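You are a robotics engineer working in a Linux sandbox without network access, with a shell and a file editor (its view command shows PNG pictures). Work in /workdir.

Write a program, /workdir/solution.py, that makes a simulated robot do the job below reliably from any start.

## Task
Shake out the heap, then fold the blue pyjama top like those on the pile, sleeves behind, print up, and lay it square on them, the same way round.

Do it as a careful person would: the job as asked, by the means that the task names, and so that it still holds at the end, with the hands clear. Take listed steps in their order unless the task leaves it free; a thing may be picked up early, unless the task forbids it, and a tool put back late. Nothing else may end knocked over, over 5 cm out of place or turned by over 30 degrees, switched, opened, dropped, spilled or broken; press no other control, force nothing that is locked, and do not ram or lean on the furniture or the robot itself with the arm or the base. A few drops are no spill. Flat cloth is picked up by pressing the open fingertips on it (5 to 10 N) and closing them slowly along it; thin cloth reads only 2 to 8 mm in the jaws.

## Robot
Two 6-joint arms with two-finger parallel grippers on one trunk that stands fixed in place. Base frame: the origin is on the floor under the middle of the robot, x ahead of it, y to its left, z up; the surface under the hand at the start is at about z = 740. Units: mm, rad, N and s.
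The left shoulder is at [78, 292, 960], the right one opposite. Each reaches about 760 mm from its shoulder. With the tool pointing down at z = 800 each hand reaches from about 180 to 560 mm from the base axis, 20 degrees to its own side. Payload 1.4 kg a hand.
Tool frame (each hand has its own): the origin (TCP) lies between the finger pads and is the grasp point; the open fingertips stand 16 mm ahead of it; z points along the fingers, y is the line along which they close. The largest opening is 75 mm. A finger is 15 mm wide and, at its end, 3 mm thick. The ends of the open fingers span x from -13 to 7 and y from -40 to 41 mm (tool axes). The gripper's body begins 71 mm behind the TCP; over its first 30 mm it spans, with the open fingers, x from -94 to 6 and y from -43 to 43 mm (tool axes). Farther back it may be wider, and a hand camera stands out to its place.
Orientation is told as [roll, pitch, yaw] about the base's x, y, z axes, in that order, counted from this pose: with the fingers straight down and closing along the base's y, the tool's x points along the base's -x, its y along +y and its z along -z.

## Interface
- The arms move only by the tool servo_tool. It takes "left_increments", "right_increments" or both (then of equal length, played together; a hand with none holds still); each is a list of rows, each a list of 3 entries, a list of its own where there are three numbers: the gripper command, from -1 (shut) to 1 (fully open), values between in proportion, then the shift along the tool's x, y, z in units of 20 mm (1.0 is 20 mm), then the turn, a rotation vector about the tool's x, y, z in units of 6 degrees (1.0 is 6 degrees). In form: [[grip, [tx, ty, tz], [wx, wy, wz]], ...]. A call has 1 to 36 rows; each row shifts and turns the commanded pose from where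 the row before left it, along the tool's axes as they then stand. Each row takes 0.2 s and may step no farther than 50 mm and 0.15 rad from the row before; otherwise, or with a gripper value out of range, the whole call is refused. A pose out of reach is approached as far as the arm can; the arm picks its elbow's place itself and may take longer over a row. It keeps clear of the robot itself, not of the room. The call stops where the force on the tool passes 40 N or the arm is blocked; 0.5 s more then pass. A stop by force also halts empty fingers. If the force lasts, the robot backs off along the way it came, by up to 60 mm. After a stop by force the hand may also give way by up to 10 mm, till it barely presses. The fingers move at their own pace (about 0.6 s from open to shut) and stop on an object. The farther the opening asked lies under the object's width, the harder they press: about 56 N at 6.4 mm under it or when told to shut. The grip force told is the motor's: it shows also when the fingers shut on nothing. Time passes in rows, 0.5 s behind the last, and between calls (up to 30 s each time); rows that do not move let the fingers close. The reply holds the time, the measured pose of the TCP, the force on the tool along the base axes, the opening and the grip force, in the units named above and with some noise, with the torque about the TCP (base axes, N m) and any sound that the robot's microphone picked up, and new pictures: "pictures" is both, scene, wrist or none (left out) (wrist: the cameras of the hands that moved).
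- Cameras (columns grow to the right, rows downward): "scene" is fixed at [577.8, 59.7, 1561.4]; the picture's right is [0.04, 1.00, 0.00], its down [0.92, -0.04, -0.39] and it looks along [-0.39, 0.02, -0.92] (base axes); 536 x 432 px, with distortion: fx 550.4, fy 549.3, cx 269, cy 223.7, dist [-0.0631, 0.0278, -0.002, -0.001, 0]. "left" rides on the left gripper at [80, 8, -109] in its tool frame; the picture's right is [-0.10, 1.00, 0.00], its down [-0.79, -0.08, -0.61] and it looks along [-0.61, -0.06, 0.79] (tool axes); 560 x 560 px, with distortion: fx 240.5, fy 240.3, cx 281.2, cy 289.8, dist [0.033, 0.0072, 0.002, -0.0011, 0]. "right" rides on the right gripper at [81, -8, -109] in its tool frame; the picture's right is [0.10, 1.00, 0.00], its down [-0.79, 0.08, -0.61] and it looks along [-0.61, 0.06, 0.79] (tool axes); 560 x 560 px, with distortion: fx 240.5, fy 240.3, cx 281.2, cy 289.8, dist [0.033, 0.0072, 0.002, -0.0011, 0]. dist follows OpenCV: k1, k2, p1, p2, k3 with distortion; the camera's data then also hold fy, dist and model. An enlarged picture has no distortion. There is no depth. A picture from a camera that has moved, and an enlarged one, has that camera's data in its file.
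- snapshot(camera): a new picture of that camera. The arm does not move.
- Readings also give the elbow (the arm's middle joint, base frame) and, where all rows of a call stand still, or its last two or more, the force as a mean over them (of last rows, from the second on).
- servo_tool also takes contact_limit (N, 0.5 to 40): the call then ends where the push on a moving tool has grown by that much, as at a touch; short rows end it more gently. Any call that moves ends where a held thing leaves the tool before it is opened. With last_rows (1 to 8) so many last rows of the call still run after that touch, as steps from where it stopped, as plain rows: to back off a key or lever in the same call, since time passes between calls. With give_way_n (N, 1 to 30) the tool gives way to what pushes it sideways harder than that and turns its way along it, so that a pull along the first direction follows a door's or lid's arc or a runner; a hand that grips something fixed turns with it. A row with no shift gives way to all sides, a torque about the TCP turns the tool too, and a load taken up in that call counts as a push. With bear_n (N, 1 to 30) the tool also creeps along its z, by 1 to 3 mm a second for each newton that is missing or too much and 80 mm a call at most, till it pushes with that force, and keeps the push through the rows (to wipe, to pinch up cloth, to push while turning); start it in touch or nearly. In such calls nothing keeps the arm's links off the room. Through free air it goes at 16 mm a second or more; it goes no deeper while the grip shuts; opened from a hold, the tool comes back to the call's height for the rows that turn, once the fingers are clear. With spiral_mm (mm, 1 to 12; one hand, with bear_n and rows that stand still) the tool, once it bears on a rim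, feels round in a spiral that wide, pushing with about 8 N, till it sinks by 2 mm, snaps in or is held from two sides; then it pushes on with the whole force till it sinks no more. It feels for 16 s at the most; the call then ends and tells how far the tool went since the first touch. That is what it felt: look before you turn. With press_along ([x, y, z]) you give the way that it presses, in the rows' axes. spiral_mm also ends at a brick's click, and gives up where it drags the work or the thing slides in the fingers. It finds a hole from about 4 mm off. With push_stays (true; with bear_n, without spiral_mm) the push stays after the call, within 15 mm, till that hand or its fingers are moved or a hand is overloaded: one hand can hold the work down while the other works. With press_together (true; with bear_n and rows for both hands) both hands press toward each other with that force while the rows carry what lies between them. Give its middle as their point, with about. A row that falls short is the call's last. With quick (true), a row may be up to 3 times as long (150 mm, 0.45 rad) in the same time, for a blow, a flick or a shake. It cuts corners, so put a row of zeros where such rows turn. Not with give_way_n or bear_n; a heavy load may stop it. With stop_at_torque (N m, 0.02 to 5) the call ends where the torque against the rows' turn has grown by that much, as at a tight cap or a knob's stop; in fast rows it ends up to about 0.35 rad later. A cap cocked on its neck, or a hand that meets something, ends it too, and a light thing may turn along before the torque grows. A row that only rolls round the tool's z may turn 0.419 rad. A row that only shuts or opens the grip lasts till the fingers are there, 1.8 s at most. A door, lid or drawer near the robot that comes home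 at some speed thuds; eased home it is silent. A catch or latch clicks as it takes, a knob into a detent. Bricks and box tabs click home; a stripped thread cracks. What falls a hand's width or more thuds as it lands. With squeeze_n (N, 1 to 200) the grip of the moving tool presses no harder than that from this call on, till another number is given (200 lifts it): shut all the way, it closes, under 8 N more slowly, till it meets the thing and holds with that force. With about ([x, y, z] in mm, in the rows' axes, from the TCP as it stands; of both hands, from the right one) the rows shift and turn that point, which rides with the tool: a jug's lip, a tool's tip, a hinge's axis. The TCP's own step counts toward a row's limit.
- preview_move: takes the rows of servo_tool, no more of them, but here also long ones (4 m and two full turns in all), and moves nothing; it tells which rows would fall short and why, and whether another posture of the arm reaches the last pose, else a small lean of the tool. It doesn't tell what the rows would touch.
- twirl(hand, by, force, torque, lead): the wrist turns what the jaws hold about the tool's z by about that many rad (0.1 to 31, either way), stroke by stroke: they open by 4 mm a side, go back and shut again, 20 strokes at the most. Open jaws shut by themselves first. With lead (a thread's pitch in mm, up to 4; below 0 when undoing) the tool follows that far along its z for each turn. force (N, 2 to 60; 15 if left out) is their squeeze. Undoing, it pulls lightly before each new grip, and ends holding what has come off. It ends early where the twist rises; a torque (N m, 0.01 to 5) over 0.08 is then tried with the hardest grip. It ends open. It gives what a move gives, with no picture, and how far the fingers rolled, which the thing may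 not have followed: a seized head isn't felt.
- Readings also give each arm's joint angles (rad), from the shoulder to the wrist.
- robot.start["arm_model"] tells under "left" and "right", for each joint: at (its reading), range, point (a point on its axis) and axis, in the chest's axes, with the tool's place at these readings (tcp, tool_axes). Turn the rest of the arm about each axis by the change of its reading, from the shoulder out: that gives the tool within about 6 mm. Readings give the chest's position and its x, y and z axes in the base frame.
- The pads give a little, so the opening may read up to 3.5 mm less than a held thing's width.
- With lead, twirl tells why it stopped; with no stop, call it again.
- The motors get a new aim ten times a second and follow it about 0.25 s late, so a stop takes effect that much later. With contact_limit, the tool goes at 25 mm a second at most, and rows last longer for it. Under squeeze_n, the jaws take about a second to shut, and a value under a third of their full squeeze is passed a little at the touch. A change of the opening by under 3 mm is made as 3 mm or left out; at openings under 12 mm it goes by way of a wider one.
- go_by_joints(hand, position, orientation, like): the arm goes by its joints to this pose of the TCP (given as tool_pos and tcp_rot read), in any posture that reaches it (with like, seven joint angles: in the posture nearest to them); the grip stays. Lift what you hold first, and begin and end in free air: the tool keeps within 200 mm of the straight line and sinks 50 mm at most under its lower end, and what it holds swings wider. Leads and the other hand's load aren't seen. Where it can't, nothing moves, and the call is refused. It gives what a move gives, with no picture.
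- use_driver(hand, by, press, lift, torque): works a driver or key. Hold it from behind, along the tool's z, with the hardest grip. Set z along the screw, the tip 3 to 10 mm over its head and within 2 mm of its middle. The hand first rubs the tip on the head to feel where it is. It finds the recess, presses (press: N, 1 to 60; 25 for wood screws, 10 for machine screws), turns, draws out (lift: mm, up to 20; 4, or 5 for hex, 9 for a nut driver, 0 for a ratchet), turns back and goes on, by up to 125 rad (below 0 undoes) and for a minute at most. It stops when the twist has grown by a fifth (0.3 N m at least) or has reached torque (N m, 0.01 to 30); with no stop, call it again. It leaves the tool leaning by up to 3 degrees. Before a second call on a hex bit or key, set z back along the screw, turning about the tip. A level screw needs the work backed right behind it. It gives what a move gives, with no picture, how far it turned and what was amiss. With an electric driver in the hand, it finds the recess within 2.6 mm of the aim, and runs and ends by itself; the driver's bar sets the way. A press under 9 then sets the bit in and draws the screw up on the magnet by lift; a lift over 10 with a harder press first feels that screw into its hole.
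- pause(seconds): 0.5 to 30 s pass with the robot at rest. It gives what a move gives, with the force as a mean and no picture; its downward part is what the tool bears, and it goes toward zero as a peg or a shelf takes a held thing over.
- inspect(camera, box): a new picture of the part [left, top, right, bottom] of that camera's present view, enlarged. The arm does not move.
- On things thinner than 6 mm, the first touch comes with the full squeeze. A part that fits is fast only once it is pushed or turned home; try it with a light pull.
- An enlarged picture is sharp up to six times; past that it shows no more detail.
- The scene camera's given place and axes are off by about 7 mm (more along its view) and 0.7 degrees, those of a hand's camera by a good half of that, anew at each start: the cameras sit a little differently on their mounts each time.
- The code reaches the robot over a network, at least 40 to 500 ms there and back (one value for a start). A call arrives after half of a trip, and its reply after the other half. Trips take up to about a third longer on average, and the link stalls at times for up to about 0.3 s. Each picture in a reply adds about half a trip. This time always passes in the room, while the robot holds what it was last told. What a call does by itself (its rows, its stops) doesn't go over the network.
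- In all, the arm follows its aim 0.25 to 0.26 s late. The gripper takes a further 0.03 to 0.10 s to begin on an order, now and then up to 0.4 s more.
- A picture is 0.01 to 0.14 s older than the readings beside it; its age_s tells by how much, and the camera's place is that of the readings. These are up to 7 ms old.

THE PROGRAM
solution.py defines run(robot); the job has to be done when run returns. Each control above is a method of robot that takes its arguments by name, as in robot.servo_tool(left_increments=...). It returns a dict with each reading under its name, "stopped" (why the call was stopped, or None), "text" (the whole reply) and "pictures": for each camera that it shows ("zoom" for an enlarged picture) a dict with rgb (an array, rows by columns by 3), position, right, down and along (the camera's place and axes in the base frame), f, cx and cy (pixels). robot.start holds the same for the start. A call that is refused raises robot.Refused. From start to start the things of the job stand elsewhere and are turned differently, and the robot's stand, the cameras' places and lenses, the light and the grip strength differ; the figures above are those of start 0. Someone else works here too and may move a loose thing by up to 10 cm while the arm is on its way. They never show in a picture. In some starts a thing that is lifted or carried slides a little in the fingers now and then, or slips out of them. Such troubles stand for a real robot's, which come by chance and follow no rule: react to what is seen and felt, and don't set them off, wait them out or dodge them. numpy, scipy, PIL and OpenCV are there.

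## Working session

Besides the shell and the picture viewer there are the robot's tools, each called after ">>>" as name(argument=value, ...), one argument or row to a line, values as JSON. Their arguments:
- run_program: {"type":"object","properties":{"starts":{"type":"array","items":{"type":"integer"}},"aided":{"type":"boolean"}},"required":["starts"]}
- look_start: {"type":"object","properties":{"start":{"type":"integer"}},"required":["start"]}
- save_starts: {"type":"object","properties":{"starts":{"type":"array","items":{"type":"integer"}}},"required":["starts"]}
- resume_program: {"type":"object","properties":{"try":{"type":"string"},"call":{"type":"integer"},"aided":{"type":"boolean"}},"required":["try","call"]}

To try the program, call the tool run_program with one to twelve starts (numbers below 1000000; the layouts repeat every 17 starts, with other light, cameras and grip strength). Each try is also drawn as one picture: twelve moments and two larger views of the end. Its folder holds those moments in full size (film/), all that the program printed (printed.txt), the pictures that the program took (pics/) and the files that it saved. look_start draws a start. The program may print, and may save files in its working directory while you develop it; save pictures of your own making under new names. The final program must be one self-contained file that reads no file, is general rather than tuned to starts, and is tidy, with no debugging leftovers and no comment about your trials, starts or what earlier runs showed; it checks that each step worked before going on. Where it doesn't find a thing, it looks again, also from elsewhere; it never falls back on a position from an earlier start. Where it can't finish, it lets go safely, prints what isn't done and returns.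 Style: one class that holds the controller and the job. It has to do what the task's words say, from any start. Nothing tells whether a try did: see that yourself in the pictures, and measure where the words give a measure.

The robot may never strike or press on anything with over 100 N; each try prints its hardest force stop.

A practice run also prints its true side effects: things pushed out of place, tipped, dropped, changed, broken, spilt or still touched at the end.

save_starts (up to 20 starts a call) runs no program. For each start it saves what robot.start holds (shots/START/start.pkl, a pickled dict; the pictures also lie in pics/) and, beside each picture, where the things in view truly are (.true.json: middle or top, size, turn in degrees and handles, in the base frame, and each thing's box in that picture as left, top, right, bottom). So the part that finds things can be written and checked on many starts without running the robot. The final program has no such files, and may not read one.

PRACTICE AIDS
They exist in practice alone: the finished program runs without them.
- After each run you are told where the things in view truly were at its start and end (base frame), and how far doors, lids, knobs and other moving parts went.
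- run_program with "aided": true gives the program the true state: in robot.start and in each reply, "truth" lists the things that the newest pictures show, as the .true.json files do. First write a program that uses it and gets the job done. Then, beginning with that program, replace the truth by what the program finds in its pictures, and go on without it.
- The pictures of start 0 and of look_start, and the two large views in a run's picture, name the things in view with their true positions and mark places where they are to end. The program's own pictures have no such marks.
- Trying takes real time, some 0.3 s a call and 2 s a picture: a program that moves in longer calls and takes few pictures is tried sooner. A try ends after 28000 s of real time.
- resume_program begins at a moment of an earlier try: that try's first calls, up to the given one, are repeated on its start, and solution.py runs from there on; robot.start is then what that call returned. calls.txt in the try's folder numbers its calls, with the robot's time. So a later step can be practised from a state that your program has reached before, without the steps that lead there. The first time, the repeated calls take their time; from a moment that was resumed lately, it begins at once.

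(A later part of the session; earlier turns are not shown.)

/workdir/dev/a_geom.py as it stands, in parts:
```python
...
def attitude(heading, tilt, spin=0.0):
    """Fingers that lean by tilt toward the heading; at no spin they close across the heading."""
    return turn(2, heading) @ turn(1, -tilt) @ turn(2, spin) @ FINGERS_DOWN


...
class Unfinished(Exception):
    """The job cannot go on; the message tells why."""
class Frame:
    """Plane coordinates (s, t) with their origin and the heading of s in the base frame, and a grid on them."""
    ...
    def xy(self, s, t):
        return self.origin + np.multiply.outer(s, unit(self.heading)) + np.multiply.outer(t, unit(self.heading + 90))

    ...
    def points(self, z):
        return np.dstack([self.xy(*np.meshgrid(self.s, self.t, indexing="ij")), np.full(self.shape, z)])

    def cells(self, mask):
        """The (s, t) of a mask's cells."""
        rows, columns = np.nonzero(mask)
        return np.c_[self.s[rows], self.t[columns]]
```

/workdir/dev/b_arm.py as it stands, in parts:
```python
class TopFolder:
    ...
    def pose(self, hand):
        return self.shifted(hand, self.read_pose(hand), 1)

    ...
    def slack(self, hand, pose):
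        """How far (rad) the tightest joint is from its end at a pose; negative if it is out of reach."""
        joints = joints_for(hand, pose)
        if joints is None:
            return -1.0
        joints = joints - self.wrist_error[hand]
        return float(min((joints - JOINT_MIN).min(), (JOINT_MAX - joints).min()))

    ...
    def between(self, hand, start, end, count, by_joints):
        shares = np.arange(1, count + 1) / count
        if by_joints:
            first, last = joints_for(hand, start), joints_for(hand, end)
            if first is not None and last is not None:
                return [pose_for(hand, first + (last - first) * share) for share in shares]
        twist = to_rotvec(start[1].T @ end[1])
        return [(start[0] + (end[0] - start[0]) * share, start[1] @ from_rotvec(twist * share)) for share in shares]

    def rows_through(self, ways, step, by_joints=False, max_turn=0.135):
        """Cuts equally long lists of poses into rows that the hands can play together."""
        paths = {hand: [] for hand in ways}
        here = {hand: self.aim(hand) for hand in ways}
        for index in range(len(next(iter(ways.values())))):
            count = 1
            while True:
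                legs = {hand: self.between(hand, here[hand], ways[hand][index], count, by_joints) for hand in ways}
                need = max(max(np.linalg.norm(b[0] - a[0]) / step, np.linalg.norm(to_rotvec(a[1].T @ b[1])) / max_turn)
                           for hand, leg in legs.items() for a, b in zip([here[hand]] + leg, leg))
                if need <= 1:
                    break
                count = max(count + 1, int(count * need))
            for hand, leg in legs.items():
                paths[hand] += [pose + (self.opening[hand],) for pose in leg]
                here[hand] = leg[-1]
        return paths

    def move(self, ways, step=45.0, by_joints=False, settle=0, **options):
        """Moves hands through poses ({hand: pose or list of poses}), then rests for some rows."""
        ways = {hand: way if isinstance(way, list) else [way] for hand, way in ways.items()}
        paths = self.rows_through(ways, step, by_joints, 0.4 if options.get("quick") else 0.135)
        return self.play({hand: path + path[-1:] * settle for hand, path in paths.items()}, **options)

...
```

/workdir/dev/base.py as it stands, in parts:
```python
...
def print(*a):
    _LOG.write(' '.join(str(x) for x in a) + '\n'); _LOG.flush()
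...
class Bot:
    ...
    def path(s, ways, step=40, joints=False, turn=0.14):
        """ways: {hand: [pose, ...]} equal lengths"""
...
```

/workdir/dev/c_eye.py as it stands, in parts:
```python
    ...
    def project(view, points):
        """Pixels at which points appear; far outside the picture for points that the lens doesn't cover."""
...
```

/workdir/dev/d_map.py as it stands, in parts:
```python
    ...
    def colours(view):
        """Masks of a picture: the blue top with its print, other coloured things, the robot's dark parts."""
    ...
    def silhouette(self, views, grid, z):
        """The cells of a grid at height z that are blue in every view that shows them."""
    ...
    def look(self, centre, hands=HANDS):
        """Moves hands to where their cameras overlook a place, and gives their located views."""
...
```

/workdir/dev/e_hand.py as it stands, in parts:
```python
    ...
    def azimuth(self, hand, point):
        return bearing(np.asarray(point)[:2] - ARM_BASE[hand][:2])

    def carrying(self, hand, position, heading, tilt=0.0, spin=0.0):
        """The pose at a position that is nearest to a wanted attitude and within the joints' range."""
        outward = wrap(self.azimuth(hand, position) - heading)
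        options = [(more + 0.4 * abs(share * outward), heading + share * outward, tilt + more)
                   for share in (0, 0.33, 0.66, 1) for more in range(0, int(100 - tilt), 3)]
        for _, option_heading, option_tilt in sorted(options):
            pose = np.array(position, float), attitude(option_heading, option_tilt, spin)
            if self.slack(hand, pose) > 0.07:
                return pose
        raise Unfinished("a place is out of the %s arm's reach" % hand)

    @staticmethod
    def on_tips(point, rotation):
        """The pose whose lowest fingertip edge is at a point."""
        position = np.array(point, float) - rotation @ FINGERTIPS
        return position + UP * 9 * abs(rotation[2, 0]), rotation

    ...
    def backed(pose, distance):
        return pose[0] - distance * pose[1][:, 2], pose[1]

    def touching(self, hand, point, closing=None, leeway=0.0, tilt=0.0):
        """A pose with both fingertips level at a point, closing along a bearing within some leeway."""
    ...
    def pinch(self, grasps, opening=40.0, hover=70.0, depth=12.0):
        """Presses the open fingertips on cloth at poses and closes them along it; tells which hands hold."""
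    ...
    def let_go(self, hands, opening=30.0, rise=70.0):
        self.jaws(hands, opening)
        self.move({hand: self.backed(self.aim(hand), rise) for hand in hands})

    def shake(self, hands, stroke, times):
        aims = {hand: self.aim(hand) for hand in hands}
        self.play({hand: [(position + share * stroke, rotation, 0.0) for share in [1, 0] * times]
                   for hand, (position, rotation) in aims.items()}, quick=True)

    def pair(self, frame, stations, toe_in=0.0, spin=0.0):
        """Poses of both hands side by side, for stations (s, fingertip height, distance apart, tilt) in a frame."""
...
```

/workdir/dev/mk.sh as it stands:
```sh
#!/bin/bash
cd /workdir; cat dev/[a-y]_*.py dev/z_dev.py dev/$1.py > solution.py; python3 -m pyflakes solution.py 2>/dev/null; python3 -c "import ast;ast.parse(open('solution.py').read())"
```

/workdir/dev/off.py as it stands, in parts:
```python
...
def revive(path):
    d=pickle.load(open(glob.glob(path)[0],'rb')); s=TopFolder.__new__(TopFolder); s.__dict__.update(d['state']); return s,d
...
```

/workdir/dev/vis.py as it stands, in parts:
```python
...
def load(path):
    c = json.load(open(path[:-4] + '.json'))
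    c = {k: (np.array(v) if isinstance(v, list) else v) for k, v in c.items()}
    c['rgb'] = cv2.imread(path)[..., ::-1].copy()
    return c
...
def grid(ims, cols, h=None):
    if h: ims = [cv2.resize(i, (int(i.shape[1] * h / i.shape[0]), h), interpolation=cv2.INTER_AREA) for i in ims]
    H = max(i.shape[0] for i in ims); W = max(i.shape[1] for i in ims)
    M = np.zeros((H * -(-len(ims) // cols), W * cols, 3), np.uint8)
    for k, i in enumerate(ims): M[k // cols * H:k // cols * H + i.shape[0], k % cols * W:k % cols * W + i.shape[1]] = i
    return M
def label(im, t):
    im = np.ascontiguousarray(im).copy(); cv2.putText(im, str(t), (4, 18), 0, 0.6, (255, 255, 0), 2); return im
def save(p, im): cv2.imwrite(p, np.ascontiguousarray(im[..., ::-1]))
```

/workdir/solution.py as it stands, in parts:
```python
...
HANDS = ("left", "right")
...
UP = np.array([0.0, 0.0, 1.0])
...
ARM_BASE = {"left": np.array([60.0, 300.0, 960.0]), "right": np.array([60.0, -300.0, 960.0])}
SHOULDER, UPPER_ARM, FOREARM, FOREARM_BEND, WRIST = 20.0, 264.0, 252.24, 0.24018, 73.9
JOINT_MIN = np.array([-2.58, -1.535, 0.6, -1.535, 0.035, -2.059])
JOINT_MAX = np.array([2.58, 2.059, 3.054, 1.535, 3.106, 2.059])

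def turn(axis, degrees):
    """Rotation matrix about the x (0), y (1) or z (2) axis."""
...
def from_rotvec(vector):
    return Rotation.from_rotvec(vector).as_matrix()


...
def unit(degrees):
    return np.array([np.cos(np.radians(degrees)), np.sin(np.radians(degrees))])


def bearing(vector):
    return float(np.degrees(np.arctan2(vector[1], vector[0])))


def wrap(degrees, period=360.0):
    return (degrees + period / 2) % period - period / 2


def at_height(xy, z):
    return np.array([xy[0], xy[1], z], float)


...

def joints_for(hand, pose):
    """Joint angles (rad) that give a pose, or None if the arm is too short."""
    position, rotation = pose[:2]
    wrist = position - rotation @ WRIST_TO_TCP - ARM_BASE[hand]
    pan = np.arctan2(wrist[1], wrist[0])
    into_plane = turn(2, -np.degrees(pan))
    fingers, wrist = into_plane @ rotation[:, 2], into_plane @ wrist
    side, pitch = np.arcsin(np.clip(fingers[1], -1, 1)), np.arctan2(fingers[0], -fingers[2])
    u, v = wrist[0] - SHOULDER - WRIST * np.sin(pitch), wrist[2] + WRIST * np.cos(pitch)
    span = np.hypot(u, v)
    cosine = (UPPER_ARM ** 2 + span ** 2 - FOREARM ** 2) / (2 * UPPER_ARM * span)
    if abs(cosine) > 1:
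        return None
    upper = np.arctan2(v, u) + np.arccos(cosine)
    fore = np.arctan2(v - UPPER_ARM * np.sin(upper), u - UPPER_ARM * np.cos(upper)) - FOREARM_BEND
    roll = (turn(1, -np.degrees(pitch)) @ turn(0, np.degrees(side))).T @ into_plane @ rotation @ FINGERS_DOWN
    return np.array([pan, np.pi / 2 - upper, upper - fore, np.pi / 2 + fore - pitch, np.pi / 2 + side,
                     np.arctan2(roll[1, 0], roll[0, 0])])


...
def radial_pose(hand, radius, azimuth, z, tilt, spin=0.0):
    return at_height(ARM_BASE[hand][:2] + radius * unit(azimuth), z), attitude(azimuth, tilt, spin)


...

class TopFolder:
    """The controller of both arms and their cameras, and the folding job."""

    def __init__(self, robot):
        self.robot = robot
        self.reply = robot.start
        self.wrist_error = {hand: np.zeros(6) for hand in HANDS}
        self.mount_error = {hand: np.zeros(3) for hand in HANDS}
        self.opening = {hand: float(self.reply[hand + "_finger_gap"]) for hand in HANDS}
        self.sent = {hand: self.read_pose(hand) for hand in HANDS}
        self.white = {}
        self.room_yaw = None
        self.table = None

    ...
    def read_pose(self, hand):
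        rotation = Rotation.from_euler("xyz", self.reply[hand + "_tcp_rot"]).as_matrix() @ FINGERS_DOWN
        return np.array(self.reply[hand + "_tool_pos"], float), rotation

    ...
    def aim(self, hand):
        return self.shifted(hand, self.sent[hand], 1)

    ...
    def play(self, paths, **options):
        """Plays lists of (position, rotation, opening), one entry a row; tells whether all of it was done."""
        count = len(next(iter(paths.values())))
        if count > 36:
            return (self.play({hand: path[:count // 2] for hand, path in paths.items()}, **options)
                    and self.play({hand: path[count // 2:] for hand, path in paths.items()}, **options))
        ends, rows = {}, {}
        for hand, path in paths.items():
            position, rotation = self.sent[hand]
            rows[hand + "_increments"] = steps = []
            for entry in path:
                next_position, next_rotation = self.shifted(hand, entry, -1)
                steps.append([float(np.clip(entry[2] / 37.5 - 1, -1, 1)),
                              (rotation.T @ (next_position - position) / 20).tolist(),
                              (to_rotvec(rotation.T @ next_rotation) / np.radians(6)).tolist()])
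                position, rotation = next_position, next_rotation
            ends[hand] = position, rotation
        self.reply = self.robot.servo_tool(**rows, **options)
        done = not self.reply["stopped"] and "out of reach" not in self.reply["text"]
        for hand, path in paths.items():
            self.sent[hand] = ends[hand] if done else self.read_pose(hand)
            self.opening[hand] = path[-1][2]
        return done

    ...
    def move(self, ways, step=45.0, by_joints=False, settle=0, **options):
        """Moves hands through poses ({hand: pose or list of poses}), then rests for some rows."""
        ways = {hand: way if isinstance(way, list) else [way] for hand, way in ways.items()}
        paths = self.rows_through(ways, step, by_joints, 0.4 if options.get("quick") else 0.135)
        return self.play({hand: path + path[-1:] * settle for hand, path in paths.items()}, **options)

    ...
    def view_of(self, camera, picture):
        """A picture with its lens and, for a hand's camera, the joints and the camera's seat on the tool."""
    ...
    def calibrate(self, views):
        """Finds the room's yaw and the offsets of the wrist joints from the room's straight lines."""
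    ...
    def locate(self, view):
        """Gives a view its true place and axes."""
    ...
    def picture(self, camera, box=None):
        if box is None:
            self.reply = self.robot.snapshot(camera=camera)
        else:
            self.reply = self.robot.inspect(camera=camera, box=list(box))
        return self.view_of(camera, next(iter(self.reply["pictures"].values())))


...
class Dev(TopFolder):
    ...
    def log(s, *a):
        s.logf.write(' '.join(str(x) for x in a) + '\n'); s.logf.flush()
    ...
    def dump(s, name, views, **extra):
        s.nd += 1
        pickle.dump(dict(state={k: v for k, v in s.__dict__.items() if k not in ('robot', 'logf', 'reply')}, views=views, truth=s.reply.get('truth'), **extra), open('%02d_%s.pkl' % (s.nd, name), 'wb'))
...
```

View /workdir/tmp/a.png

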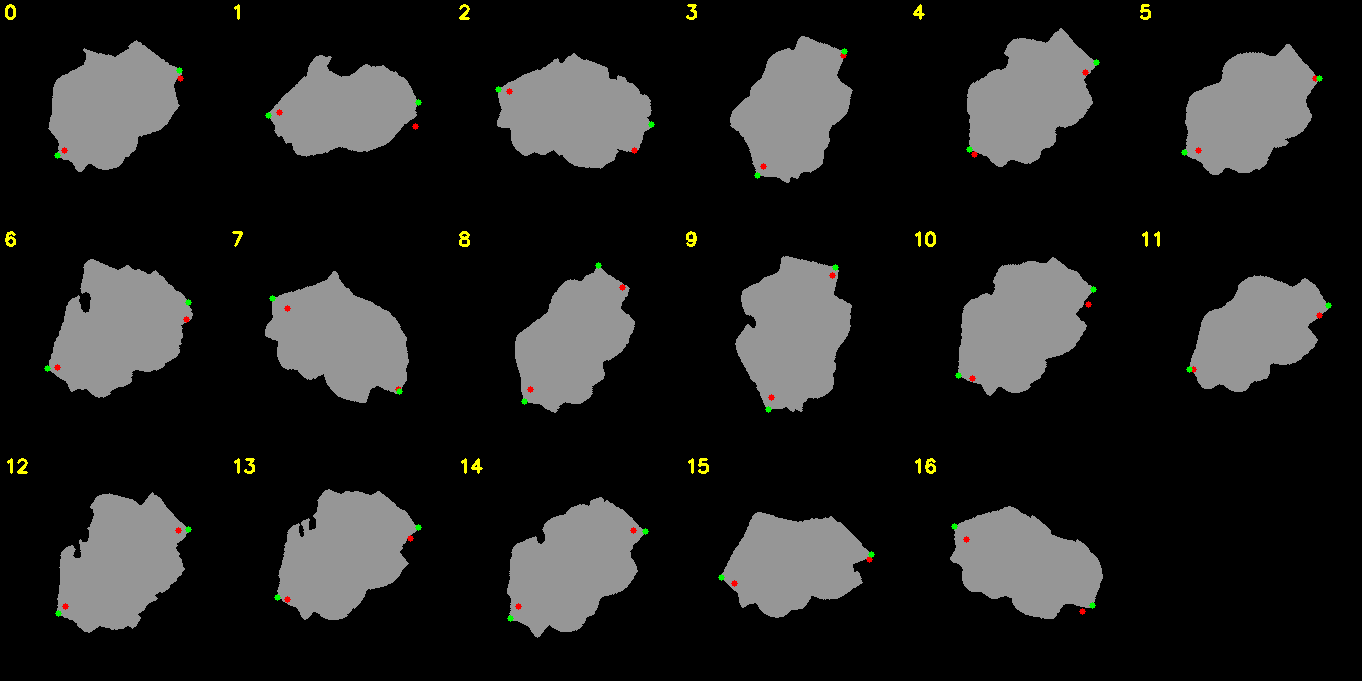

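```bash
cd /workdir; cat > dev/exp2.py <<'EOF'
PILES = {0:(519,-519,-94),2:(49,-592,-162),3:(375,-511,-121),4:(423,-600,-116),5:(341,-684,-100),6:(440,-460,-86),7:(52,-578,-103),13:(501,-613,-68)}
class Exp(Dev):
    def survey(s):
        views = [s.view_of(c, p) for c, p in s.reply['pictures'].items() if c != 'scene']; s.truth_pile = None
        for l, r in [((330, -5, 1030, 12, 30), (330, -10, 1030, 12, -30)), ((380, -35, 1060, 23, -30), (320, -55, 1060, 15, 30)), ((220, -25, 1110, 32), (220, 25, 1110, 32))]:
            s.move(dict(left=radial_pose('left', *l), right=radial_pose('right', *r)), by_joints=True, settle=1, pictures='wrist')
            views += [s.view_of(c, p) for c, p in s.reply['pictures'].items()]
            for t in s.reply.get('truth', []):
                if 'orange' in t['name']: s.truth_pile = t
        s.calibrate(views)
        return [s.locate(v) for v in views]
    def T(s):
        t = next((t for t in s.reply.get('truth', []) if t['name'].startswith('blue')), None)
        if t: s.log('   T open', t.get('lies_open'), 'c', t['centre'], 'top', t.get('top_z'), 'own', np.array(t['own_corners']).astype(int).tolist(), 'neck', t['neck'])
    def see(s, name, frame, centre_s=190, z=744):
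        views = s.look(frame.xy(centre_s, 0)); s.T()
        g = Frame(frame.origin, frame.heading, (centre_s - 350, centre_s + 350), (-350, 350))
        m = s.silhouette(views, g, z); s.dump(name, views, frame=(frame.origin, frame.heading))
        return g, m
    def cuffs(s, views, V):
        g = Frame((450, 0), 0, (-350, 350), (-550, 450)); P = g.cells(s.silhouette(views[2:], g, 744))
        H = cv2.convexHull(P.astype(np.float32))[:, 0]; D = np.linalg.norm(H[:, None] - H, axis=2); i, j = np.unravel_index(D.argmax(), D.shape)
        ends = sorted([g.xy(*H[i]), g.xy(*H[j])], key=lambda p: -p[1]); a = bearing(ends[0] - ends[1]); gr = {}
        for h, e, sg, inset in zip(HANDS, ends, (1, -1), (17, 22)):
            gr[h] = s.touching(h, at_height(e - sg * inset * unit(a), 743), a + 90 + (-40 if h == 'left' else 0) * V.get('lturn', 0), 30, 10)
        return s.pinch(gr, opening=V.get('copen', 40), hover=120)
    def fit(s, g, m):
        d = (ndimage.distance_transform_edt(~m) - ndimage.distance_transform_edt(m)) * g.cell
        pts = [(a, b) for a in range(220, 370, 15) for b in (-160, 160)] + [(387, b) for b in range(-130, 131, 20)] + [(0.37 * (abs(b) - 53), b) for b in (-90, -75, -60, 60, 75, 90)]
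        pts = np.array(pts, float)
        def f(x):
            q = Frame(x[:2], x[2]).xy(pts[:, 0], pts[:, 1])
            return ndimage.map_coordinates(d, [(q[:, 0] - g.s[0]) / g.cell, (q[:, 1] - g.t[0]) / g.cell], order=1, mode='nearest')
        x = least_squares(f, [0.1, 0.1, 0.1], loss='soft_l1', f_scale=4, diff_step=None).x
        s.log('fit', x, 'res', f(x).round().astype(int))
        return Frame(g.xy(x[0], x[1]), g.heading + x[2])
    def fold(s, h, F, a, b, opening=30, lift=0.7, roll=0, end=14):
        a, b = np.array(a, float), np.array(b, float); A, B = F.xy(*a), F.xy(*b); d = np.linalg.norm(B - A) / 2; go = bearing(B - A)
        start = s.touching(h, at_height(A, 742), go + 90, 20, roll) if roll else None
        if start is not None and abs(wrap(bearing(-start[1][:, 0]) - go)) > 60: start = None
        rolled = start is not None
        if not rolled: start = s.touching(h, at_height(A, 742))
        if start is None: s.log('UNREACH', A); return
        s.log('fold', h, A, B, rolled, s.pinch({h: start}, opening=opening, hover=50))
        way = []
        for k in np.linspace(0, np.pi, 7)[1:]:
            p = at_height(A + (B - A) * (1 - np.cos(k)) / 2, 742 + end * k / np.pi + lift * d * np.sin(k))
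            R = start[1] @ turn(1, 1.6 * roll * k / np.pi) if rolled else s.carrying(h, p + UP * 12, s.azimuth(h, p), np.degrees(np.arccos(-start[1][2, 2])) * 0.8)[1]
            way.append(s.on_tips(p, R))
        s.move({h: way}, step=35, settle=1)
        s.let_go([h], 25, 60)
        s.move({h: s.carrying(h, s.aim(h)[0] + UP * 40, s.azimuth(h, s.aim(h)[0]), 20)}, by_joints=True)
    def park(s, h):
        s.move({h: radial_pose(h, 220, -5 if h == 'left' else 0, 1080, 30)}, by_joints=True)
def run(robot):
    s = Exp(robot); V = VAR[s.N]; s.log(s.N, V)
    views = s.survey(); s.log('held', s.cuffs(views, V))
    L = Frame((0, -50), 0)
    s.move({h: s.backed(s.aim(h), 110) for h in HANDS})
    s.move(s.pair(L, [(450, 260, 400, 30), (430, 350, 485, 35)], 15)); s.shake(HANDS, -80 * UP, 2)
    if V['u'] == 8:
        s.move(s.pair(L, [(380, 320, 490, 30), (480, 215, 490, 30), (560, 135, 490, 30), (540, 80, 490, 25), (450, 15, 485, 15)], 15), step=35, pictures='scene')
    else:
        s.move(s.pair(L, [(620, 280, 490, 55), (560, 160, 490, 40), (420, 70, 490, 20), (340, 15, 485, 5)], 15), step=40)
    s.let_go(HANDS)
    g, m = s.see('flap', L, 450); T = V['T']; gr = {}
    for h, sg in zip(HANDS, (1, -1)):
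        far = g.s[np.nonzero(m[:, np.argmin(abs(g.t - sg * T))])[0].max()] if V['u'] == 8 else 340 + 105
        gr[h] = s.touching(h, at_height(L.xy(far - 12, sg * T), 742 if V['u'] == 8 else 748), V['close'], 20)
    s.log('held', s.pinch(gr, opening=30 if V['u'] == 8 else 20, depth=12 if V['u'] == 8 else 6))
    spin = 0
    if V['close'] == 0: spin = {h: -90 * np.sign(wrap(0 - bearing(-gr[h][1][:, 0]))) for h in HANDS}
    s.log('spin', spin)
    w = 2 * T
    s.move(s.pair(L, [(480, 150, w, 25), (430, 420, w, 50)], 0, spin)); s.shake(HANDS, -80 * UP, 2); robot.snapshot(camera='scene')
    x = V['x']
    s.move(s.pair(L, [(650, 390, w, 60), (600, 270, w, 50), (x + 50, 60, w, 35), (x, 12, w, V['rt'])], 0, spin), step=40, settle=1)
    s.let_go(HANDS, 25, 30); s.move({h: (s.aim(h)[0] + UP * 100, s.aim(h)[1]) for h in HANDS})
    F = Frame(L.xy(x - 25, 0), 0)
    g, m = s.see('flat', F); F = s.fit(g, m); robot.snapshot(camera='scene')
    for h, sg in zip(HANDS, (1, -1)):
        P = F.st(g.xy(*g.cells(m).T)); P = P[(P[:, 0] < 260)]; tipp = P[np.argmax(sg * P[:, 1])]
        a = np.array([np.clip(tipp[0], 90, 190), max(sg * tipp[1] - 30, 140) * sg])
        near = P[np.linalg.norm(P - a, axis=1) < 40]; a = near.mean(0) if len(near) else a
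        s.park('right' if h == 'left' else 'left')
        jobs = [(a, (a[0], sg * 180 - a[1]), V['roll']), ((350, sg * 145), (350, sg * 35), 0)]
        for A, B, roll in jobs[::V['order']]: s.fold(h, F, A, B, roll=roll)
        s.see('side' + h, F)
    s.park('left')
    s.fold('right', F, (368, 0), (84, 0), opening=V['hopen'], end=25)
    g, m = s.see('hem', F, 120, 748); P = g.cells(m); far = np.percentile(P[abs(P[:, 1]) < 30, 0], 99); mid = np.median(P[P[:, 0] > far - 60, 1]); s.log('size', P.min(0), P.max(0), far, mid)
    s.park('left')
    h = 'right'; gp = s.touching(h, at_height(F.xy(far - 14, mid), 744), F.heading, 10)
    s.log('held', s.pinch({h: gp}, opening=50)); spin = -90 * np.sign(wrap(F.heading - bearing(-gp[1][:, 0])))
    s.move({h: [s.carrying(h, at_height(F.xy(a, mid), 756 + z), F.heading, 0, spin) for a, z in ((far - 40, 100), (far - 130, 200), (far - 150, 310))]}, step=35, pictures='both')
    p = s.truth_pile; c = p['yaw'] + 90; Q = Frame(np.array(p['centre'][:2]) + 115 * unit(c), c + 180)
    s.move({h: s.carrying(h, at_height(Q.xy(0, 0), 756 + 300), c, 0, spin)}, by_joints=True, step=30, settle=2, pictures='wrist')
    way = [s.on_tips(at_height(Q.xy(a, 0), 782 + z), s.carrying(h, at_height(Q.xy(a, 0), 795 + z), c, t, spin)[1]) for a, z, t in ((5, 215, 10), (70, 190, 20), (150, 130, 35), (200, 60, 50), (215, 12, V['pt']))]
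    s.move({h: way}, step=25, settle=1, pictures='wrist')
    s.let_go([h], 20, 50); s.move({h: (s.aim(h)[0] + UP * 80, s.aim(h)[1])})
    ctr = np.array(p['centre'][:2]); r = np.linalg.norm(ctr - ARM_BASE[h][:2]); az = s.azimuth(h, ctr)
    s.move({h: s.carrying(h, radial_pose(h, r - 60, az, 1020, 0)[0], az, 10)}, by_joints=True, settle=1, pictures='wrist'); s.T()
    s.dump('end', [s.locate(s.view_of(h, s.reply['pictures'][h]))], frame=(Q.origin, Q.heading))
B = dict(u=8, T=100, close=90, x=310, rt=25, roll=0, order=1, hopen=75, pt=60)
VAR = {3: dict(B), 5: dict(B, T=135, roll=35, lturn=1), 11: dict(B, close=0, order=-1, hopen=40), 14: dict(B, close=0, T=135, roll=35, order=-1, copen=30),
       15: dict(B, rt=5, T=115, pt=30, x=280), 20: dict(B, rt=40, x=330, roll=35, lturn=1, copen=50), 22: dict(B, close=0, rt=40, x=320, T=115, pt=75), 28: dict(B, close=0, rt=5, x=280, roll=35, lturn=1),
       31: dict(B, u=1, T=95), 32: dict(B, u=1, T=95, close=0, roll=35), 4: dict(B, T=95, hopen=55, order=-1, lturn=1), 0: dict(B, close=0, T=95, roll=35, pt=45)}
EOF
dev/mk.sh exp2
cat > dev/fake.py <<'EOF'
"""dry run of solution.py against a kinematic stand-in with recorded pictures (catches crashes only)"""
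import sys, os, pickle, numpy as np
from scipy.spatial.transform import Rotation as Rot
N=int(sys.argv[1]); d=f'/workdir/tmp/dry_start{N}'; os.makedirs(d,exist_ok=True); os.chdir(d)
G={}; exec(compile(open('/workdir/solution.py').read(),'solution.py','exec'),G)
import cv2
st=pickle.load(open(f'/workdir/shots/{N%17}/start.pkl','rb')); R0=np.diag([-1.,1,-1])
class Fake:
    class Refused(Exception): pass
    def __init__(s):
        s.start=st; s.p={h:(np.array(st[h+'_tool_pos']),Rot.from_euler('xyz',st[h+'_tcp_rot']).as_matrix()@R0) for h in ('left','right')}; s.t=0; s.g=dict(left=75,right=75)
    def rep(s,cams=()):
        r=dict(st,text='',stopped=None,t=s.t,pictures={c:st['pictures'][c] for c in cams},truth=[dict(name='orange',centre=[423,-600,771],yaw=-116)])
        for h,(p,R) in s.p.items(): r[h+'_tool_pos']=p.tolist(); r[h+'_tcp_rot']=Rot.from_matrix(R@R0).as_euler('xyz').tolist(); r[h+'_finger_gap']=max(3,s.g[h])
        return r
    def servo_tool(s,pictures=None,quick=False,**k):
        for h in s.p:
            rows=k.get(h+'_increments')
            if not rows: continue
            assert len(rows)<=36; p,R=s.p[h]
            for g,t,w in rows:
                assert np.linalg.norm(t)*20<=(150 if quick else 50) and np.linalg.norm(w)*np.radians(6)<=(.45 if quick else .15),(t,w)
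                p=p+R@np.array(t)*20; R=R@Rot.from_rotvec(np.array(w)*np.radians(6)).as_matrix(); s.g[h]=(g+1)*37.5
                q=G['joints_for'](h,(p,R))
                if q is None or (q<G['JOINT_MIN']).any() or (q>G['JOINT_MAX']).any(): print('ROW OUT',s.t,h,p.round(),None if q is None else q.round(2))
            s.p[h]=p,R; n=len(rows)
        s.t+=n*.2+.5
        return s.rep(dict(both=('scene','left','right'),wrist=('left','right'),scene=('scene',)).get(pictures,()))
    def snapshot(s,camera): return s.rep([camera])
def sil(self,views,g,z):
    P=g.points(z); x,y=P[...,0],P[...,1]; self.k=getattr(self,'k',0)+1
    if self.k==1: return ((x-450+y-80)/90)**2+((x-450-y+80)/160)**2<1
    if self.k==2: return (x>350)&(x<560)&(abs(y+50)<200)
    if self.k>=6: return (x>285)&(x<514)&(abs(y+50)<95)
    return ((x>285)&(x<672)&(abs(y+50)<160))|((x>340)&(x<450)&(abs(y+50)<230))
G['TopFolder'].silhouette=sil; G['TopFolder'].calibrate=lambda s,v:None; G['TopFolder'].locate=lambda s,v:v;  G['TopFolder'].find_lines=lambda s,v:v
f=Fake(); G['run'](f); print(N,'ok t',round(f.t))
EOF
for n in 3 5 11 14 15 20 22 28 31 32 4 0; do python3 dev/fake.py $n 2>&1 | tail -4; done
```

```text
ROW OUT 8.3 right [458.  40. 870.] [ 0.8  1.1  0.6  1.3  1.2 -1.3]
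ROW OUT 111.30000000000007 right [497. -57. 830.] [0.6 1.2 0.6 1.4 1.6 1. ]
3 ok t 137
ROW OUT 83.60000000000004 right [432. -10. 840.] None
ROW OUT 83.60000000000004 right [432. -10. 845.] None
ROW OUT 114.90000000000008 right [497. -57. 830.] [0.6 1.2 0.6 1.4 1.6 1. ]
5 ok t 140
ROW OUT 8.100000000000001 right [458.  40. 870.] [ 0.8  1.1  0.6  1.3  1.2 -1.3]
ROW OUT 114.30000000000001 right [497. -57. 830.] [0.6 1.2 0.6 1.4 1.6 1. ]
11 ok t 140
ROW OUT 97.10000000000001 right [432. -10. 840.] None
ROW OUT 97.10000000000001 right [432. -10. 845.] None
ROW OUT 118.90000000000002 right [497. -57. 830.] [0.6 1.2 0.6 1.4 1.6 1. ]
14 ok t 144
ROW OUT 8.100000000000001 right [458.  40. 870.] [ 0.8  1.1  0.6  1.3  1.2 -1.3]
ROW OUT 111.90000000000006 right [497. -57. 830.] [0.6 1.2 0.6 1.4 1.6 1. ]
15 ok t 137
ROW OUT 57.8 left [432. -88. 867.] None
ROW OUT 82.50000000000001 right [376. -10. 832.] [0.9 1.2 0.6 1.6 1.4 0.7]
ROW OUT 114.90000000000005 right [497. -57. 830.] [0.6 1.2 0.6 1.4 1.6 1. ]
20 ok t 140
                                                     ~~~~~~~~~~^^^^^^^^^^^^^^^^^^^^^^^^^^^^^^^^^^^^^^^^^^^^^^^
  File "solution.py", line 434, in carrying
    raise Unfinished("a place is out of the %s arm's reach" % hand)
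Unfinished: a place is out of the right arm's reach
ROW OUT 87.20000000000002 right [432. -10. 840.] None
ROW OUT 87.20000000000002 right [432. -10. 845.] None
ROW OUT 118.50000000000006 right [497. -57. 830.] [0.6 1.2 0.6 1.4 1.6 1. ]
28 ok t 144
ROW OUT 8.100000000000001 right [458.  40. 870.] [ 0.8  1.1  0.6  1.3  1.2 -1.3]
ROW OUT 110.50000000000006 right [497. -57. 830.] [0.6 1.2 0.6 1.4 1.6 1. ]
31 ok t 136
ROW OUT 83.00000000000004 right [432. -10. 840.] None
ROW OUT 83.00000000000004 right [432. -10. 845.] None
ROW OUT 114.30000000000008 right [497. -57. 830.] [0.6 1.2 0.6 1.4 1.6 1. ]
32 ok t 140
ROW OUT 8.100000000000001 right [458.  40. 870.] [ 0.8  1.1  0.6  1.3  1.2 -1.3]
ROW OUT 111.90000000000002 right [497. -57. 830.] [0.6 1.2 0.6 1.4 1.6 1. ]
4 ok t 137
ROW OUT 86.00000000000003 right [432. -10. 840.] None
ROW OUT 86.00000000000003 right [432. -10. 845.] None
ROW OUT 117.30000000000007 right [497. -57. 830.] [0.6 1.2 0.6 1.4 1.6 1. ]
0 ok t 142
```

```bash
cd /workdir; python3 - <<'EOF'
p='dev/e_hand.py'; s=open(p).read()
a=s.index('    def carrying('); b=s.index('    @staticmethod\n    def on_tips')
s=s[:a]+'''    def eased(self, hand, pose, slack=0.07):
        """The pose, leant outward and turned toward the arm's own plane as far as the joints need."""
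        if self.slack(hand, pose) > slack:
            return pose
        outward = self.azimuth(hand, pose[0])
        untwist = wrap(outward - bearing(pose[1][:, 1]) + 90)
        options = sorted((abs(lean) + 1.5 * abs(share * untwist), lean, share * untwist)
                         for lean in range(-30, 91, 2) for share in (0, 0.1, 0.2, 0.4, 0.7))
        for _, lean, twist in options:
            option = pose[0], turn(2, outward) @ turn(1, -lean) @ turn(2, twist - outward) @ pose[1]
            if self.slack(hand, option) > slack:
                return option
        raise Unfinished("a place is out of the %s arm's reach" % hand)

    def carrying(self, hand, position, heading, tilt=0.0, spin=0.0):
        return self.eased(hand, (np.array(position, float), attitude(heading, tilt, spin)))

'''+s[b:]
open(p,'w').write(s)
p='dev/b_arm.py'; s=open(p).read()
s=s.replace('''        return [(start[0] + (end[0] - start[0]) * share, start[1] @ from_rotvec(twist * share)) for share in shares]''','''        return [self.eased(hand, (start[0] + (end[0] - start[0]) * share, start[1] @ from_rotvec(twist * share)), 0.0)
                for share in shares]''')
s=s.replace('''        ways = {hand: way if isinstance(way, list) else [way] for hand, way in ways.items()}
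''','''        ways = {hand: [self.eased(hand, pose, 0.04) for pose in (way if isinstance(way, list) else [way])]
                for hand, way in ways.items()}
''')
s=s.replace('''                if need <= 1:
                    break
''','''                if need <= 1:
                    break
                if count > 100:
                    raise Unfinished("there is no smooth way to a pose")
''')
open(p,'w').write(s)
EOF
dev/mk.sh exp2; for n in 3 5 11 14 15 20 22 28 31 32 4 0; do python3 dev/fake.py $n 2>&1 | tail -4; done
```

```text
3 ok t 136
5 ok t 140
11 ok t 140
14 ok t 144
15 ok t 137
20 ok t 140
22 ok t 137
28 ok t 143
31 ok t 136
32 ok t 139
4 ok t 137
0 ok t 142
```

>>> run_program(
  starts=[3,5,11,14,15,20,22,28,31,32,4,0],
  aided=true,
)

```text
start 3: the program ran to its end; ended at 193 s after 77 calls; force stops 0; side effects: none; picture: runs/013_start3/film.png
truly, at the start (base frame, mm): blue pyjama top middle [360.0, 139.0, 771.0], its own corners (two of the hem, then the upper outer ends) [[291.0, 101.0, 741.0], [354.0, 139.0, 742.0], [447.0, 66.0, 741.0], [280.0, 186.0, 741.0]], the middle of its top edge [447.0, 151.0, 745.0], 21% lying open
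truly, at the end (base frame, mm): blue pyjama top middle [416.0, -473.0, 783.0], its own corners (two of the hem, then the upper outer ends) [[262.0, -395.0, 754.0], [384.0, -642.0, 782.0], [486.0, -415.0, 742.0], [518.0, -516.0, 748.0]], the middle of its top edge [454.0, -368.0, 744.0], 39% lying open; folded orange pyjama top middle [375.0, -510.0, 771.0], turned -121.0 degrees; folded green pyjama top middle [374.0, -502.0, 750.0], turned -124.0 degrees

start 5: the program ran to its end; ended at 206 s after 77 calls; force stops 0; side effects: none; picture: runs/013_start5/film.png
truly, at the start (base frame, mm): blue pyjama top middle [436.0, 78.0, 771.0], its own corners (two of the hem, then the upper outer ends) [[358.0, 70.0, 741.0], [431.0, 80.0, 742.0], [488.0, -23.0, 741.0], [381.0, 153.0, 741.0]], the middle of its top edge [521.0, 55.0, 745.0], 20% lying open
truly, at the end (base frame, mm): blue pyjama top middle [321.0, -53.0, 761.0], its own corners (two of the hem, then the upper outer ends) [[296.0, 21.0, 745.0], [350.0, -158.0, 745.0], [418.0, -143.0, 747.0], [394.0, -11.0, 743.0]], the middle of its top edge [279.0, -39.0, 798.0], 25% lying open; folded orange pyjama top middle [341.0, -684.0, 771.0], turned -100.0 degrees; folded green pyjama top middle [339.0, -686.0, 750.0], turned -102.0 degrees

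start 11: the program ran to its end; ended at 154 s after 70 calls; force stops 0; side effects: none; picture: runs/013_start11/film.png
truly, at the start (base frame, mm): blue pyjama top middle [452.0, 57.0, 771.0], its own corners (two of the hem, then the upper outer ends) [[374.0, 61.0, 741.0], [447.0, 60.0, 742.0], [489.0, -50.0, 741.0], [409.0, 140.0, 741.0]], the middle of its top edge [533.0, 22.0, 745.0], 21% lying open
truly, at the end (base frame, mm): blue pyjama top middle [501.0, -506.0, 777.0], its own corners (two of the hem, then the upper outer ends) [[503.0, -643.0, 783.0], [330.0, -630.0, 776.0], [554.0, -510.0, 742.0], [642.0, -367.0, 743.0]], the middle of its top edge [566.0, -403.0, 746.0], 39% lying open; folded orange pyjama top middle [455.0, -609.0, 771.0], turned -63.0 degrees; folded green pyjama top middle [452.0, -610.0, 750.0], turned -66.0 degrees

start 14: the program crashed; ended at 119 s after 52 calls; force stops 0; side effects: none; picture: runs/013_start14/film.png
truly, at the start (base frame, mm): blue pyjama top middle [373.0, 100.0, 771.0], its own corners (two of the hem, then the upper outer ends) [[295.0, 90.0, 741.0], [367.0, 102.0, 742.0], [428.0, 1.0, 741.0], [315.0, 173.0, 741.0]], the middle of its top edge [459.0, 79.0, 745.0], 20% lying open
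truly, at the end (base frame, mm): blue pyjama top middle [409.0, -80.0, 753.0], its own corners (two of the hem, then the upper outer ends) [[561.0, -84.0, 742.0], [424.0, -232.0, 746.0], [477.0, -245.0, 741.0], [356.0, 139.0, 745.0]], the middle of its top edge [431.0, -16.0, 741.0], 43% lying open
Traceback (most recent call last):
  File "solution.py", line 617, in run
    for A, B, roll in jobs[::V['order']]: s.fold(h, F, A, B, roll=roll)
                                          ~~~~~~^^^^^^^^^^^^^^^^^^^^^^^
  File "solution.py", line 574, in fold
    s.log('fold', h, A, B, rolled, s.pinch({h: start}, opening=opening, hover=50))
                                   ~~~~~~~^^^^^^^^^^^^^^^^^^^^^^^^^^^^^^^^^^^^^^^
  File "solution.py", line 488, in pinch
    self.play(paths)
    ~~~~~~~~~^^^^^^^
  File "solution.py", line 523, in play
    ok = super().play(paths, **kw); L = s.reply
  File "solution.py", line 184, in play
    self.reply = self.robot.servo_tool(**rows, **options)
                 ~~~~~~~~~~~~~~~~~~~~~^^^^^^^^^^^^^^^^^^^
Refused: row 1 steps farther than a row can; nothing moved

start 15: the program ran to its end; ended at 197 s after 77 calls; force stops 1, the hardest at 40 N; side effects: none; picture: runs/013_start15/film.png
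truly, at the start (base frame, mm): blue pyjama top middle [399.0, 142.0, 771.0], its own corners (two of the hem, then the upper outer ends) [[324.0, 163.0, 741.0], [395.0, 146.0, 742.0], [411.0, 29.0, 741.0], [375.0, 232.0, 741.0]], the middle of its top edge [470.0, 90.0, 745.0], 20% lying open
truly, at the end (base frame, mm): blue pyjama top middle [517.0, -601.0, 780.0], its own corners (two of the hem, then the upper outer ends) [[567.0, -617.0, 775.0], [521.0, -580.0, 752.0], [335.0, -622.0, 807.0], [614.0, -508.0, 743.0]], the middle of its top edge [551.0, -661.0, 791.0], 26% lying open; folded orange pyjama top middle [409.0, -653.0, 771.0], turned -103.0 degrees; folded green pyjama top middle [407.0, -652.0, 750.0], turned -106.0 degrees

start 20: the program crashed; ended at 32 s after 13 calls; force stops 0; side effects: none; picture: runs/013_start20/film.png
truly, at the start (base frame, mm): blue pyjama top middle [360.0, 139.0, 771.0], its own corners (two of the hem, then the upper outer ends) [[291.0, 101.0, 741.0], [354.0, 139.0, 742.0], [447.0, 66.0, 741.0], [280.0, 186.0, 741.0]], the middle of its top edge [447.0, 151.0, 745.0], 21% lying open
truly, at the end (base frame, mm): blue pyjama top middle [360.0, 134.0, 766.0], its own corners (two of the hem, then the upper outer ends) [[291.0, 100.0, 741.0], [358.0, 135.0, 741.0], [445.0, 60.0, 741.0], [279.0, 186.0, 741.0]], the middle of its top edge [450.0, 148.0, 745.0], 21% lying open
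Traceback (most recent call last):
  File "solution.py", line 598, in run
    far = g.s[np.nonzero(m[:, np.argmin(abs(g.t - sg * T))])[0].max()] if V['u'] == 8 else 340 + 105
              ~~~~~~~~~~~~~~~~~~~~~~~~~~~~~~~~~~~~~~~~~~~~~~~~~~~~~^^
ValueError: zero-size array to reduction operation maximum which has no identity

start 22: the program ran to its end; ended at 207 s after 77 calls; force stops 0; side effects: none; picture: runs/013_start22/film.png
truly, at the start (base frame, mm): blue pyjama top middle [436.0, 78.0, 771.0], its own corners (two of the hem, then the upper outer ends) [[358.0, 70.0, 741.0], [431.0, 80.0, 742.0], [488.0, -23.0, 741.0], [381.0, 153.0, 741.0]], the middle of its top edge [521.0, 55.0, 745.0], 20% lying open
truly, at the end (base frame, mm): blue pyjama top middle [358.0, -685.0, 796.0], its own corners (two of the hem, then the upper outer ends) [[485.0, -680.0, 785.0], [477.0, -670.0, 767.0], [474.0, -656.0, 755.0], [299.0, -664.0, 823.0]], the middle of its top edge [325.0, -747.0, 783.0], 27% lying open; folded orange pyjama top middle [341.0, -684.0, 771.0], turned -100.0 degrees; folded green pyjama top middle [339.0, -685.0, 750.0], turned -102.0 degrees

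start 28: the program ran to its end; ended at 185 s after 77 calls; force stops 0; side effects: none; picture: runs/013_start28/film.png
truly, at the start (base frame, mm): blue pyjama top middle [452.0, 57.0, 771.0], its own corners (two of the hem, then the upper outer ends) [[374.0, 61.0, 741.0], [447.0, 60.0, 742.0], [489.0, -50.0, 741.0], [409.0, 140.0, 741.0]], the middle of its top edge [533.0, 22.0, 745.0], 21% lying open
truly, at the end (base frame, mm): blue pyjama top middle [474.0, -580.0, 797.0], its own corners (two of the hem, then the upper outer ends) [[464.0, -502.0, 794.0], [364.0, -638.0, 789.0], [610.0, -595.0, 757.0], [401.0, -579.0, 831.0]], the middle of its top edge [533.0, -492.0, 776.0], 27% lying open; folded orange pyjama top middle [456.0, -610.0, 771.0], turned -63.0 degrees; folded green pyjama top middle [453.0, -611.0, 750.0], turned -65.0 degrees

start 31: the program ran to its end; ended at 221 s after 78 calls; force stops 0; side effects: none; picture: runs/013_start31/film.png
truly, at the start (base frame, mm): blue pyjama top middle [373.0, 100.0, 771.0], its own corners (two of the hem, then the upper outer ends) [[295.0, 90.0, 741.0], [367.0, 102.0, 742.0], [428.0, 1.0, 741.0], [315.0, 173.0, 741.0]], the middle of its top edge [459.0, 79.0, 745.0], 20% lying open
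truly, at the end (base frame, mm): blue pyjama top middle [575.0, -677.0, 788.0], its own corners (two of the hem, then the upper outer ends) [[644.0, -728.0, 776.0], [397.0, -596.0, 794.0], [656.0, -663.0, 798.0], [655.0, -665.0, 767.0]], the middle of its top edge [603.0, -697.0, 793.0], 24% lying open; folded orange pyjama top middle [480.0, -676.0, 771.0], turned -114.0 degrees; folded green pyjama top middle [478.0, -667.0, 750.0], turned -117.0 degrees

start 32: the program crashed; ended at 44 s after 16 calls; force stops 0; side effects: none; picture: runs/013_start32/film.png
truly, at the start (base frame, mm): blue pyjama top middle [399.0, 142.0, 771.0], its own corners (two of the hem, then the upper outer ends) [[324.0, 163.0, 741.0], [395.0, 146.0, 742.0], [411.0, 29.0, 741.0], [375.0, 232.0, 741.0]], the middle of its top edge [470.0, 90.0, 745.0], 20% lying open
truly, at the end (base frame, mm): blue pyjama top middle [421.0, -46.0, 747.0], its own corners (two of the hem, then the upper outer ends) [[563.0, 38.0, 742.0], [584.0, -226.0, 742.0], [376.0, -265.0, 744.0], [335.0, 177.0, 755.0]], the middle of its top edge [448.0, -32.0, 746.0], 64% lying open
Traceback (most recent call last):
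  File "solution.py", line 600, in run
    s.log('held', s.pinch(gr, opening=30 if V['u'] == 8 else 20, depth=12 if V['u'] == 8 else 6))
                  ~~~~~~~^^^^^^^^^^^^^^^^^^^^^^^^^^^^^^^^^^^^^^^^^^^^^^^^^^^^^^^^^^^^^^^^^^^^^^^
  File "solution.py", line 488, in pinch
    self.play(paths)
    ~~~~~~~~~^^^^^^^
  File "solution.py", line 523, in play
    ok = super().play(paths, **kw); L = s.reply
  File "solution.py", line 184, in play
    self.reply = self.robot.servo_tool(**rows, **options)
                 ~~~~~~~~~~~~~~~~~~~~~^^^^^^^^^^^^^^^^^^^
Refused: row 1 steps farther than a row can; nothing moved

start 4: the program ran to its end; ended at 166 s after 70 calls; force stops 0; side effects: none; picture: runs/013_start4/film.png
truly, at the start (base frame, mm): blue pyjama top middle [475.0, 56.0, 771.0], its own corners (two of the hem, then the upper outer ends) [[398.0, 42.0, 741.0], [470.0, 58.0, 742.0], [536.0, -40.0, 741.0], [414.0, 126.0, 741.0]], the middle of its top edge [562.0, 40.0, 745.0], 21% lying open
truly, at the end (base frame, mm): blue pyjama top middle [462.0, -583.0, 789.0], its own corners (two of the hem, then the upper outer ends) [[668.0, -577.0, 742.0], [556.0, -604.0, 800.0], [333.0, -501.0, 766.0], [525.0, -474.0, 749.0]], the middle of its top edge [457.0, -581.0, 816.0], 30% lying open; folded orange pyjama top middle [423.0, -600.0, 771.0], turned -116.0 degrees; folded green pyjama top middle [421.0, -591.0, 750.0], turned -118.0 degrees

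start 0: the program ran to its end; ended at 189 s after 77 calls; force stops 1, the hardest at 40 N; side effects: none; picture: runs/013_start0/film.png
truly, at the start (base frame, mm): blue pyjama top middle [461.0, 95.0, 771.0], its own corners (two of the hem, then the upper outer ends) [[383.0, 87.0, 741.0], [456.0, 97.0, 742.0], [514.0, -6.0, 741.0], [406.0, 169.0, 741.0]], the middle of its top edge [546.0, 72.0, 745.0], 20% lying open
truly, at the end (base frame, mm): blue pyjama top middle [567.0, -518.0, 795.0], its own corners (two of the hem, then the upper outer ends) [[596.0, -482.0, 817.0], [630.0, -583.0, 795.0], [669.0, -588.0, 741.0], [663.0, -458.0, 760.0]], the middle of its top edge [662.0, -499.0, 763.0], 27% lying open; folded orange pyjama top middle [519.0, -519.0, 771.0], turned -94.0 degrees; folded green pyjama top middle [518.0, -520.0, 750.0], turned -97.0 degrees
```

```bash
cd /workdir; cat > dev/stage.py <<'EOF'
exec(open('/workdir/dev/off.py').read())
# usage: stage.py run 'starts' 'names' [res] [cols]
run=sys.argv[1]; starts=sys.argv[2].split(',') if sys.argv[2]!='*' else sorted([d.split('start')[1] for d in glob.glob(f'runs/{run}_start*')],key=int); names=sys.argv[3].split(','); res=float(sys.argv[4]) if len(sys.argv)>4 else 2
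ims=[]
for k in starts:
    for n in names:
        fs=sorted(glob.glob(f'runs/{run}_start{k}/[0-9]*_{n}.pkl'))
        if not fs: ims.append(np.zeros((10,10,3),np.uint8)); continue
        for f in fs:
            s,d=revive(f); F=Frame(*d['frame']); sr,tr,z=((-60,290),(-175,175),785) if n.startswith('end') else ((200,720),(-310,310),744) if n=='flap' and run=='013' else ((-90,450),(-310,310),744)
            g=Frame(F.origin,F.heading,sr,tr,res*(0.62 if n.startswith('end') else 1)); P=g.points(z); acc=0; W=0
            for v in d['views']:
                u,w=s.project(v,P); ok=cv2.remap((~s.colours(v)[2]).astype(np.uint8),u,w,cv2.INTER_NEAREST)*1e9/np.linalg.norm(P-v['position'],axis=-1)**3; ok=(ok/10)**8+1e-30*(u>0)
                acc=acc+cv2.remap(v['rgb'],u,w,cv2.INTER_CUBIC)*ok[...,None]; W=W+ok
            im=((acc/np.maximum(W,1e-40)[...,None]).clip(0,2)**0.8*215).clip(0,255).astype(np.uint8)
            c=lambda a,b:(int((b-tr[0])/g.cell),int((a-sr[0])/g.cell))
            if n!='flap': cv2.rectangle(im,c(0,-95),c(229,95),(255,60,60),1)
            ims.append(label(im[::-1,::-1],f'{k} {os.path.basename(f)[:-4]}'))
save('tmp/a.png',grid(ims,int(sys.argv[5]) if len(sys.argv)>5 else 6))
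EOF
python3 dev/stage.py 013 '*' flap,flat 2 6; grep -h -c 'out of reach\|stopped' runs/013*/log.txt | tr '\n' ' '
```

```text
3 3 2 1 4 3 0 4 3 2 3 2 
```

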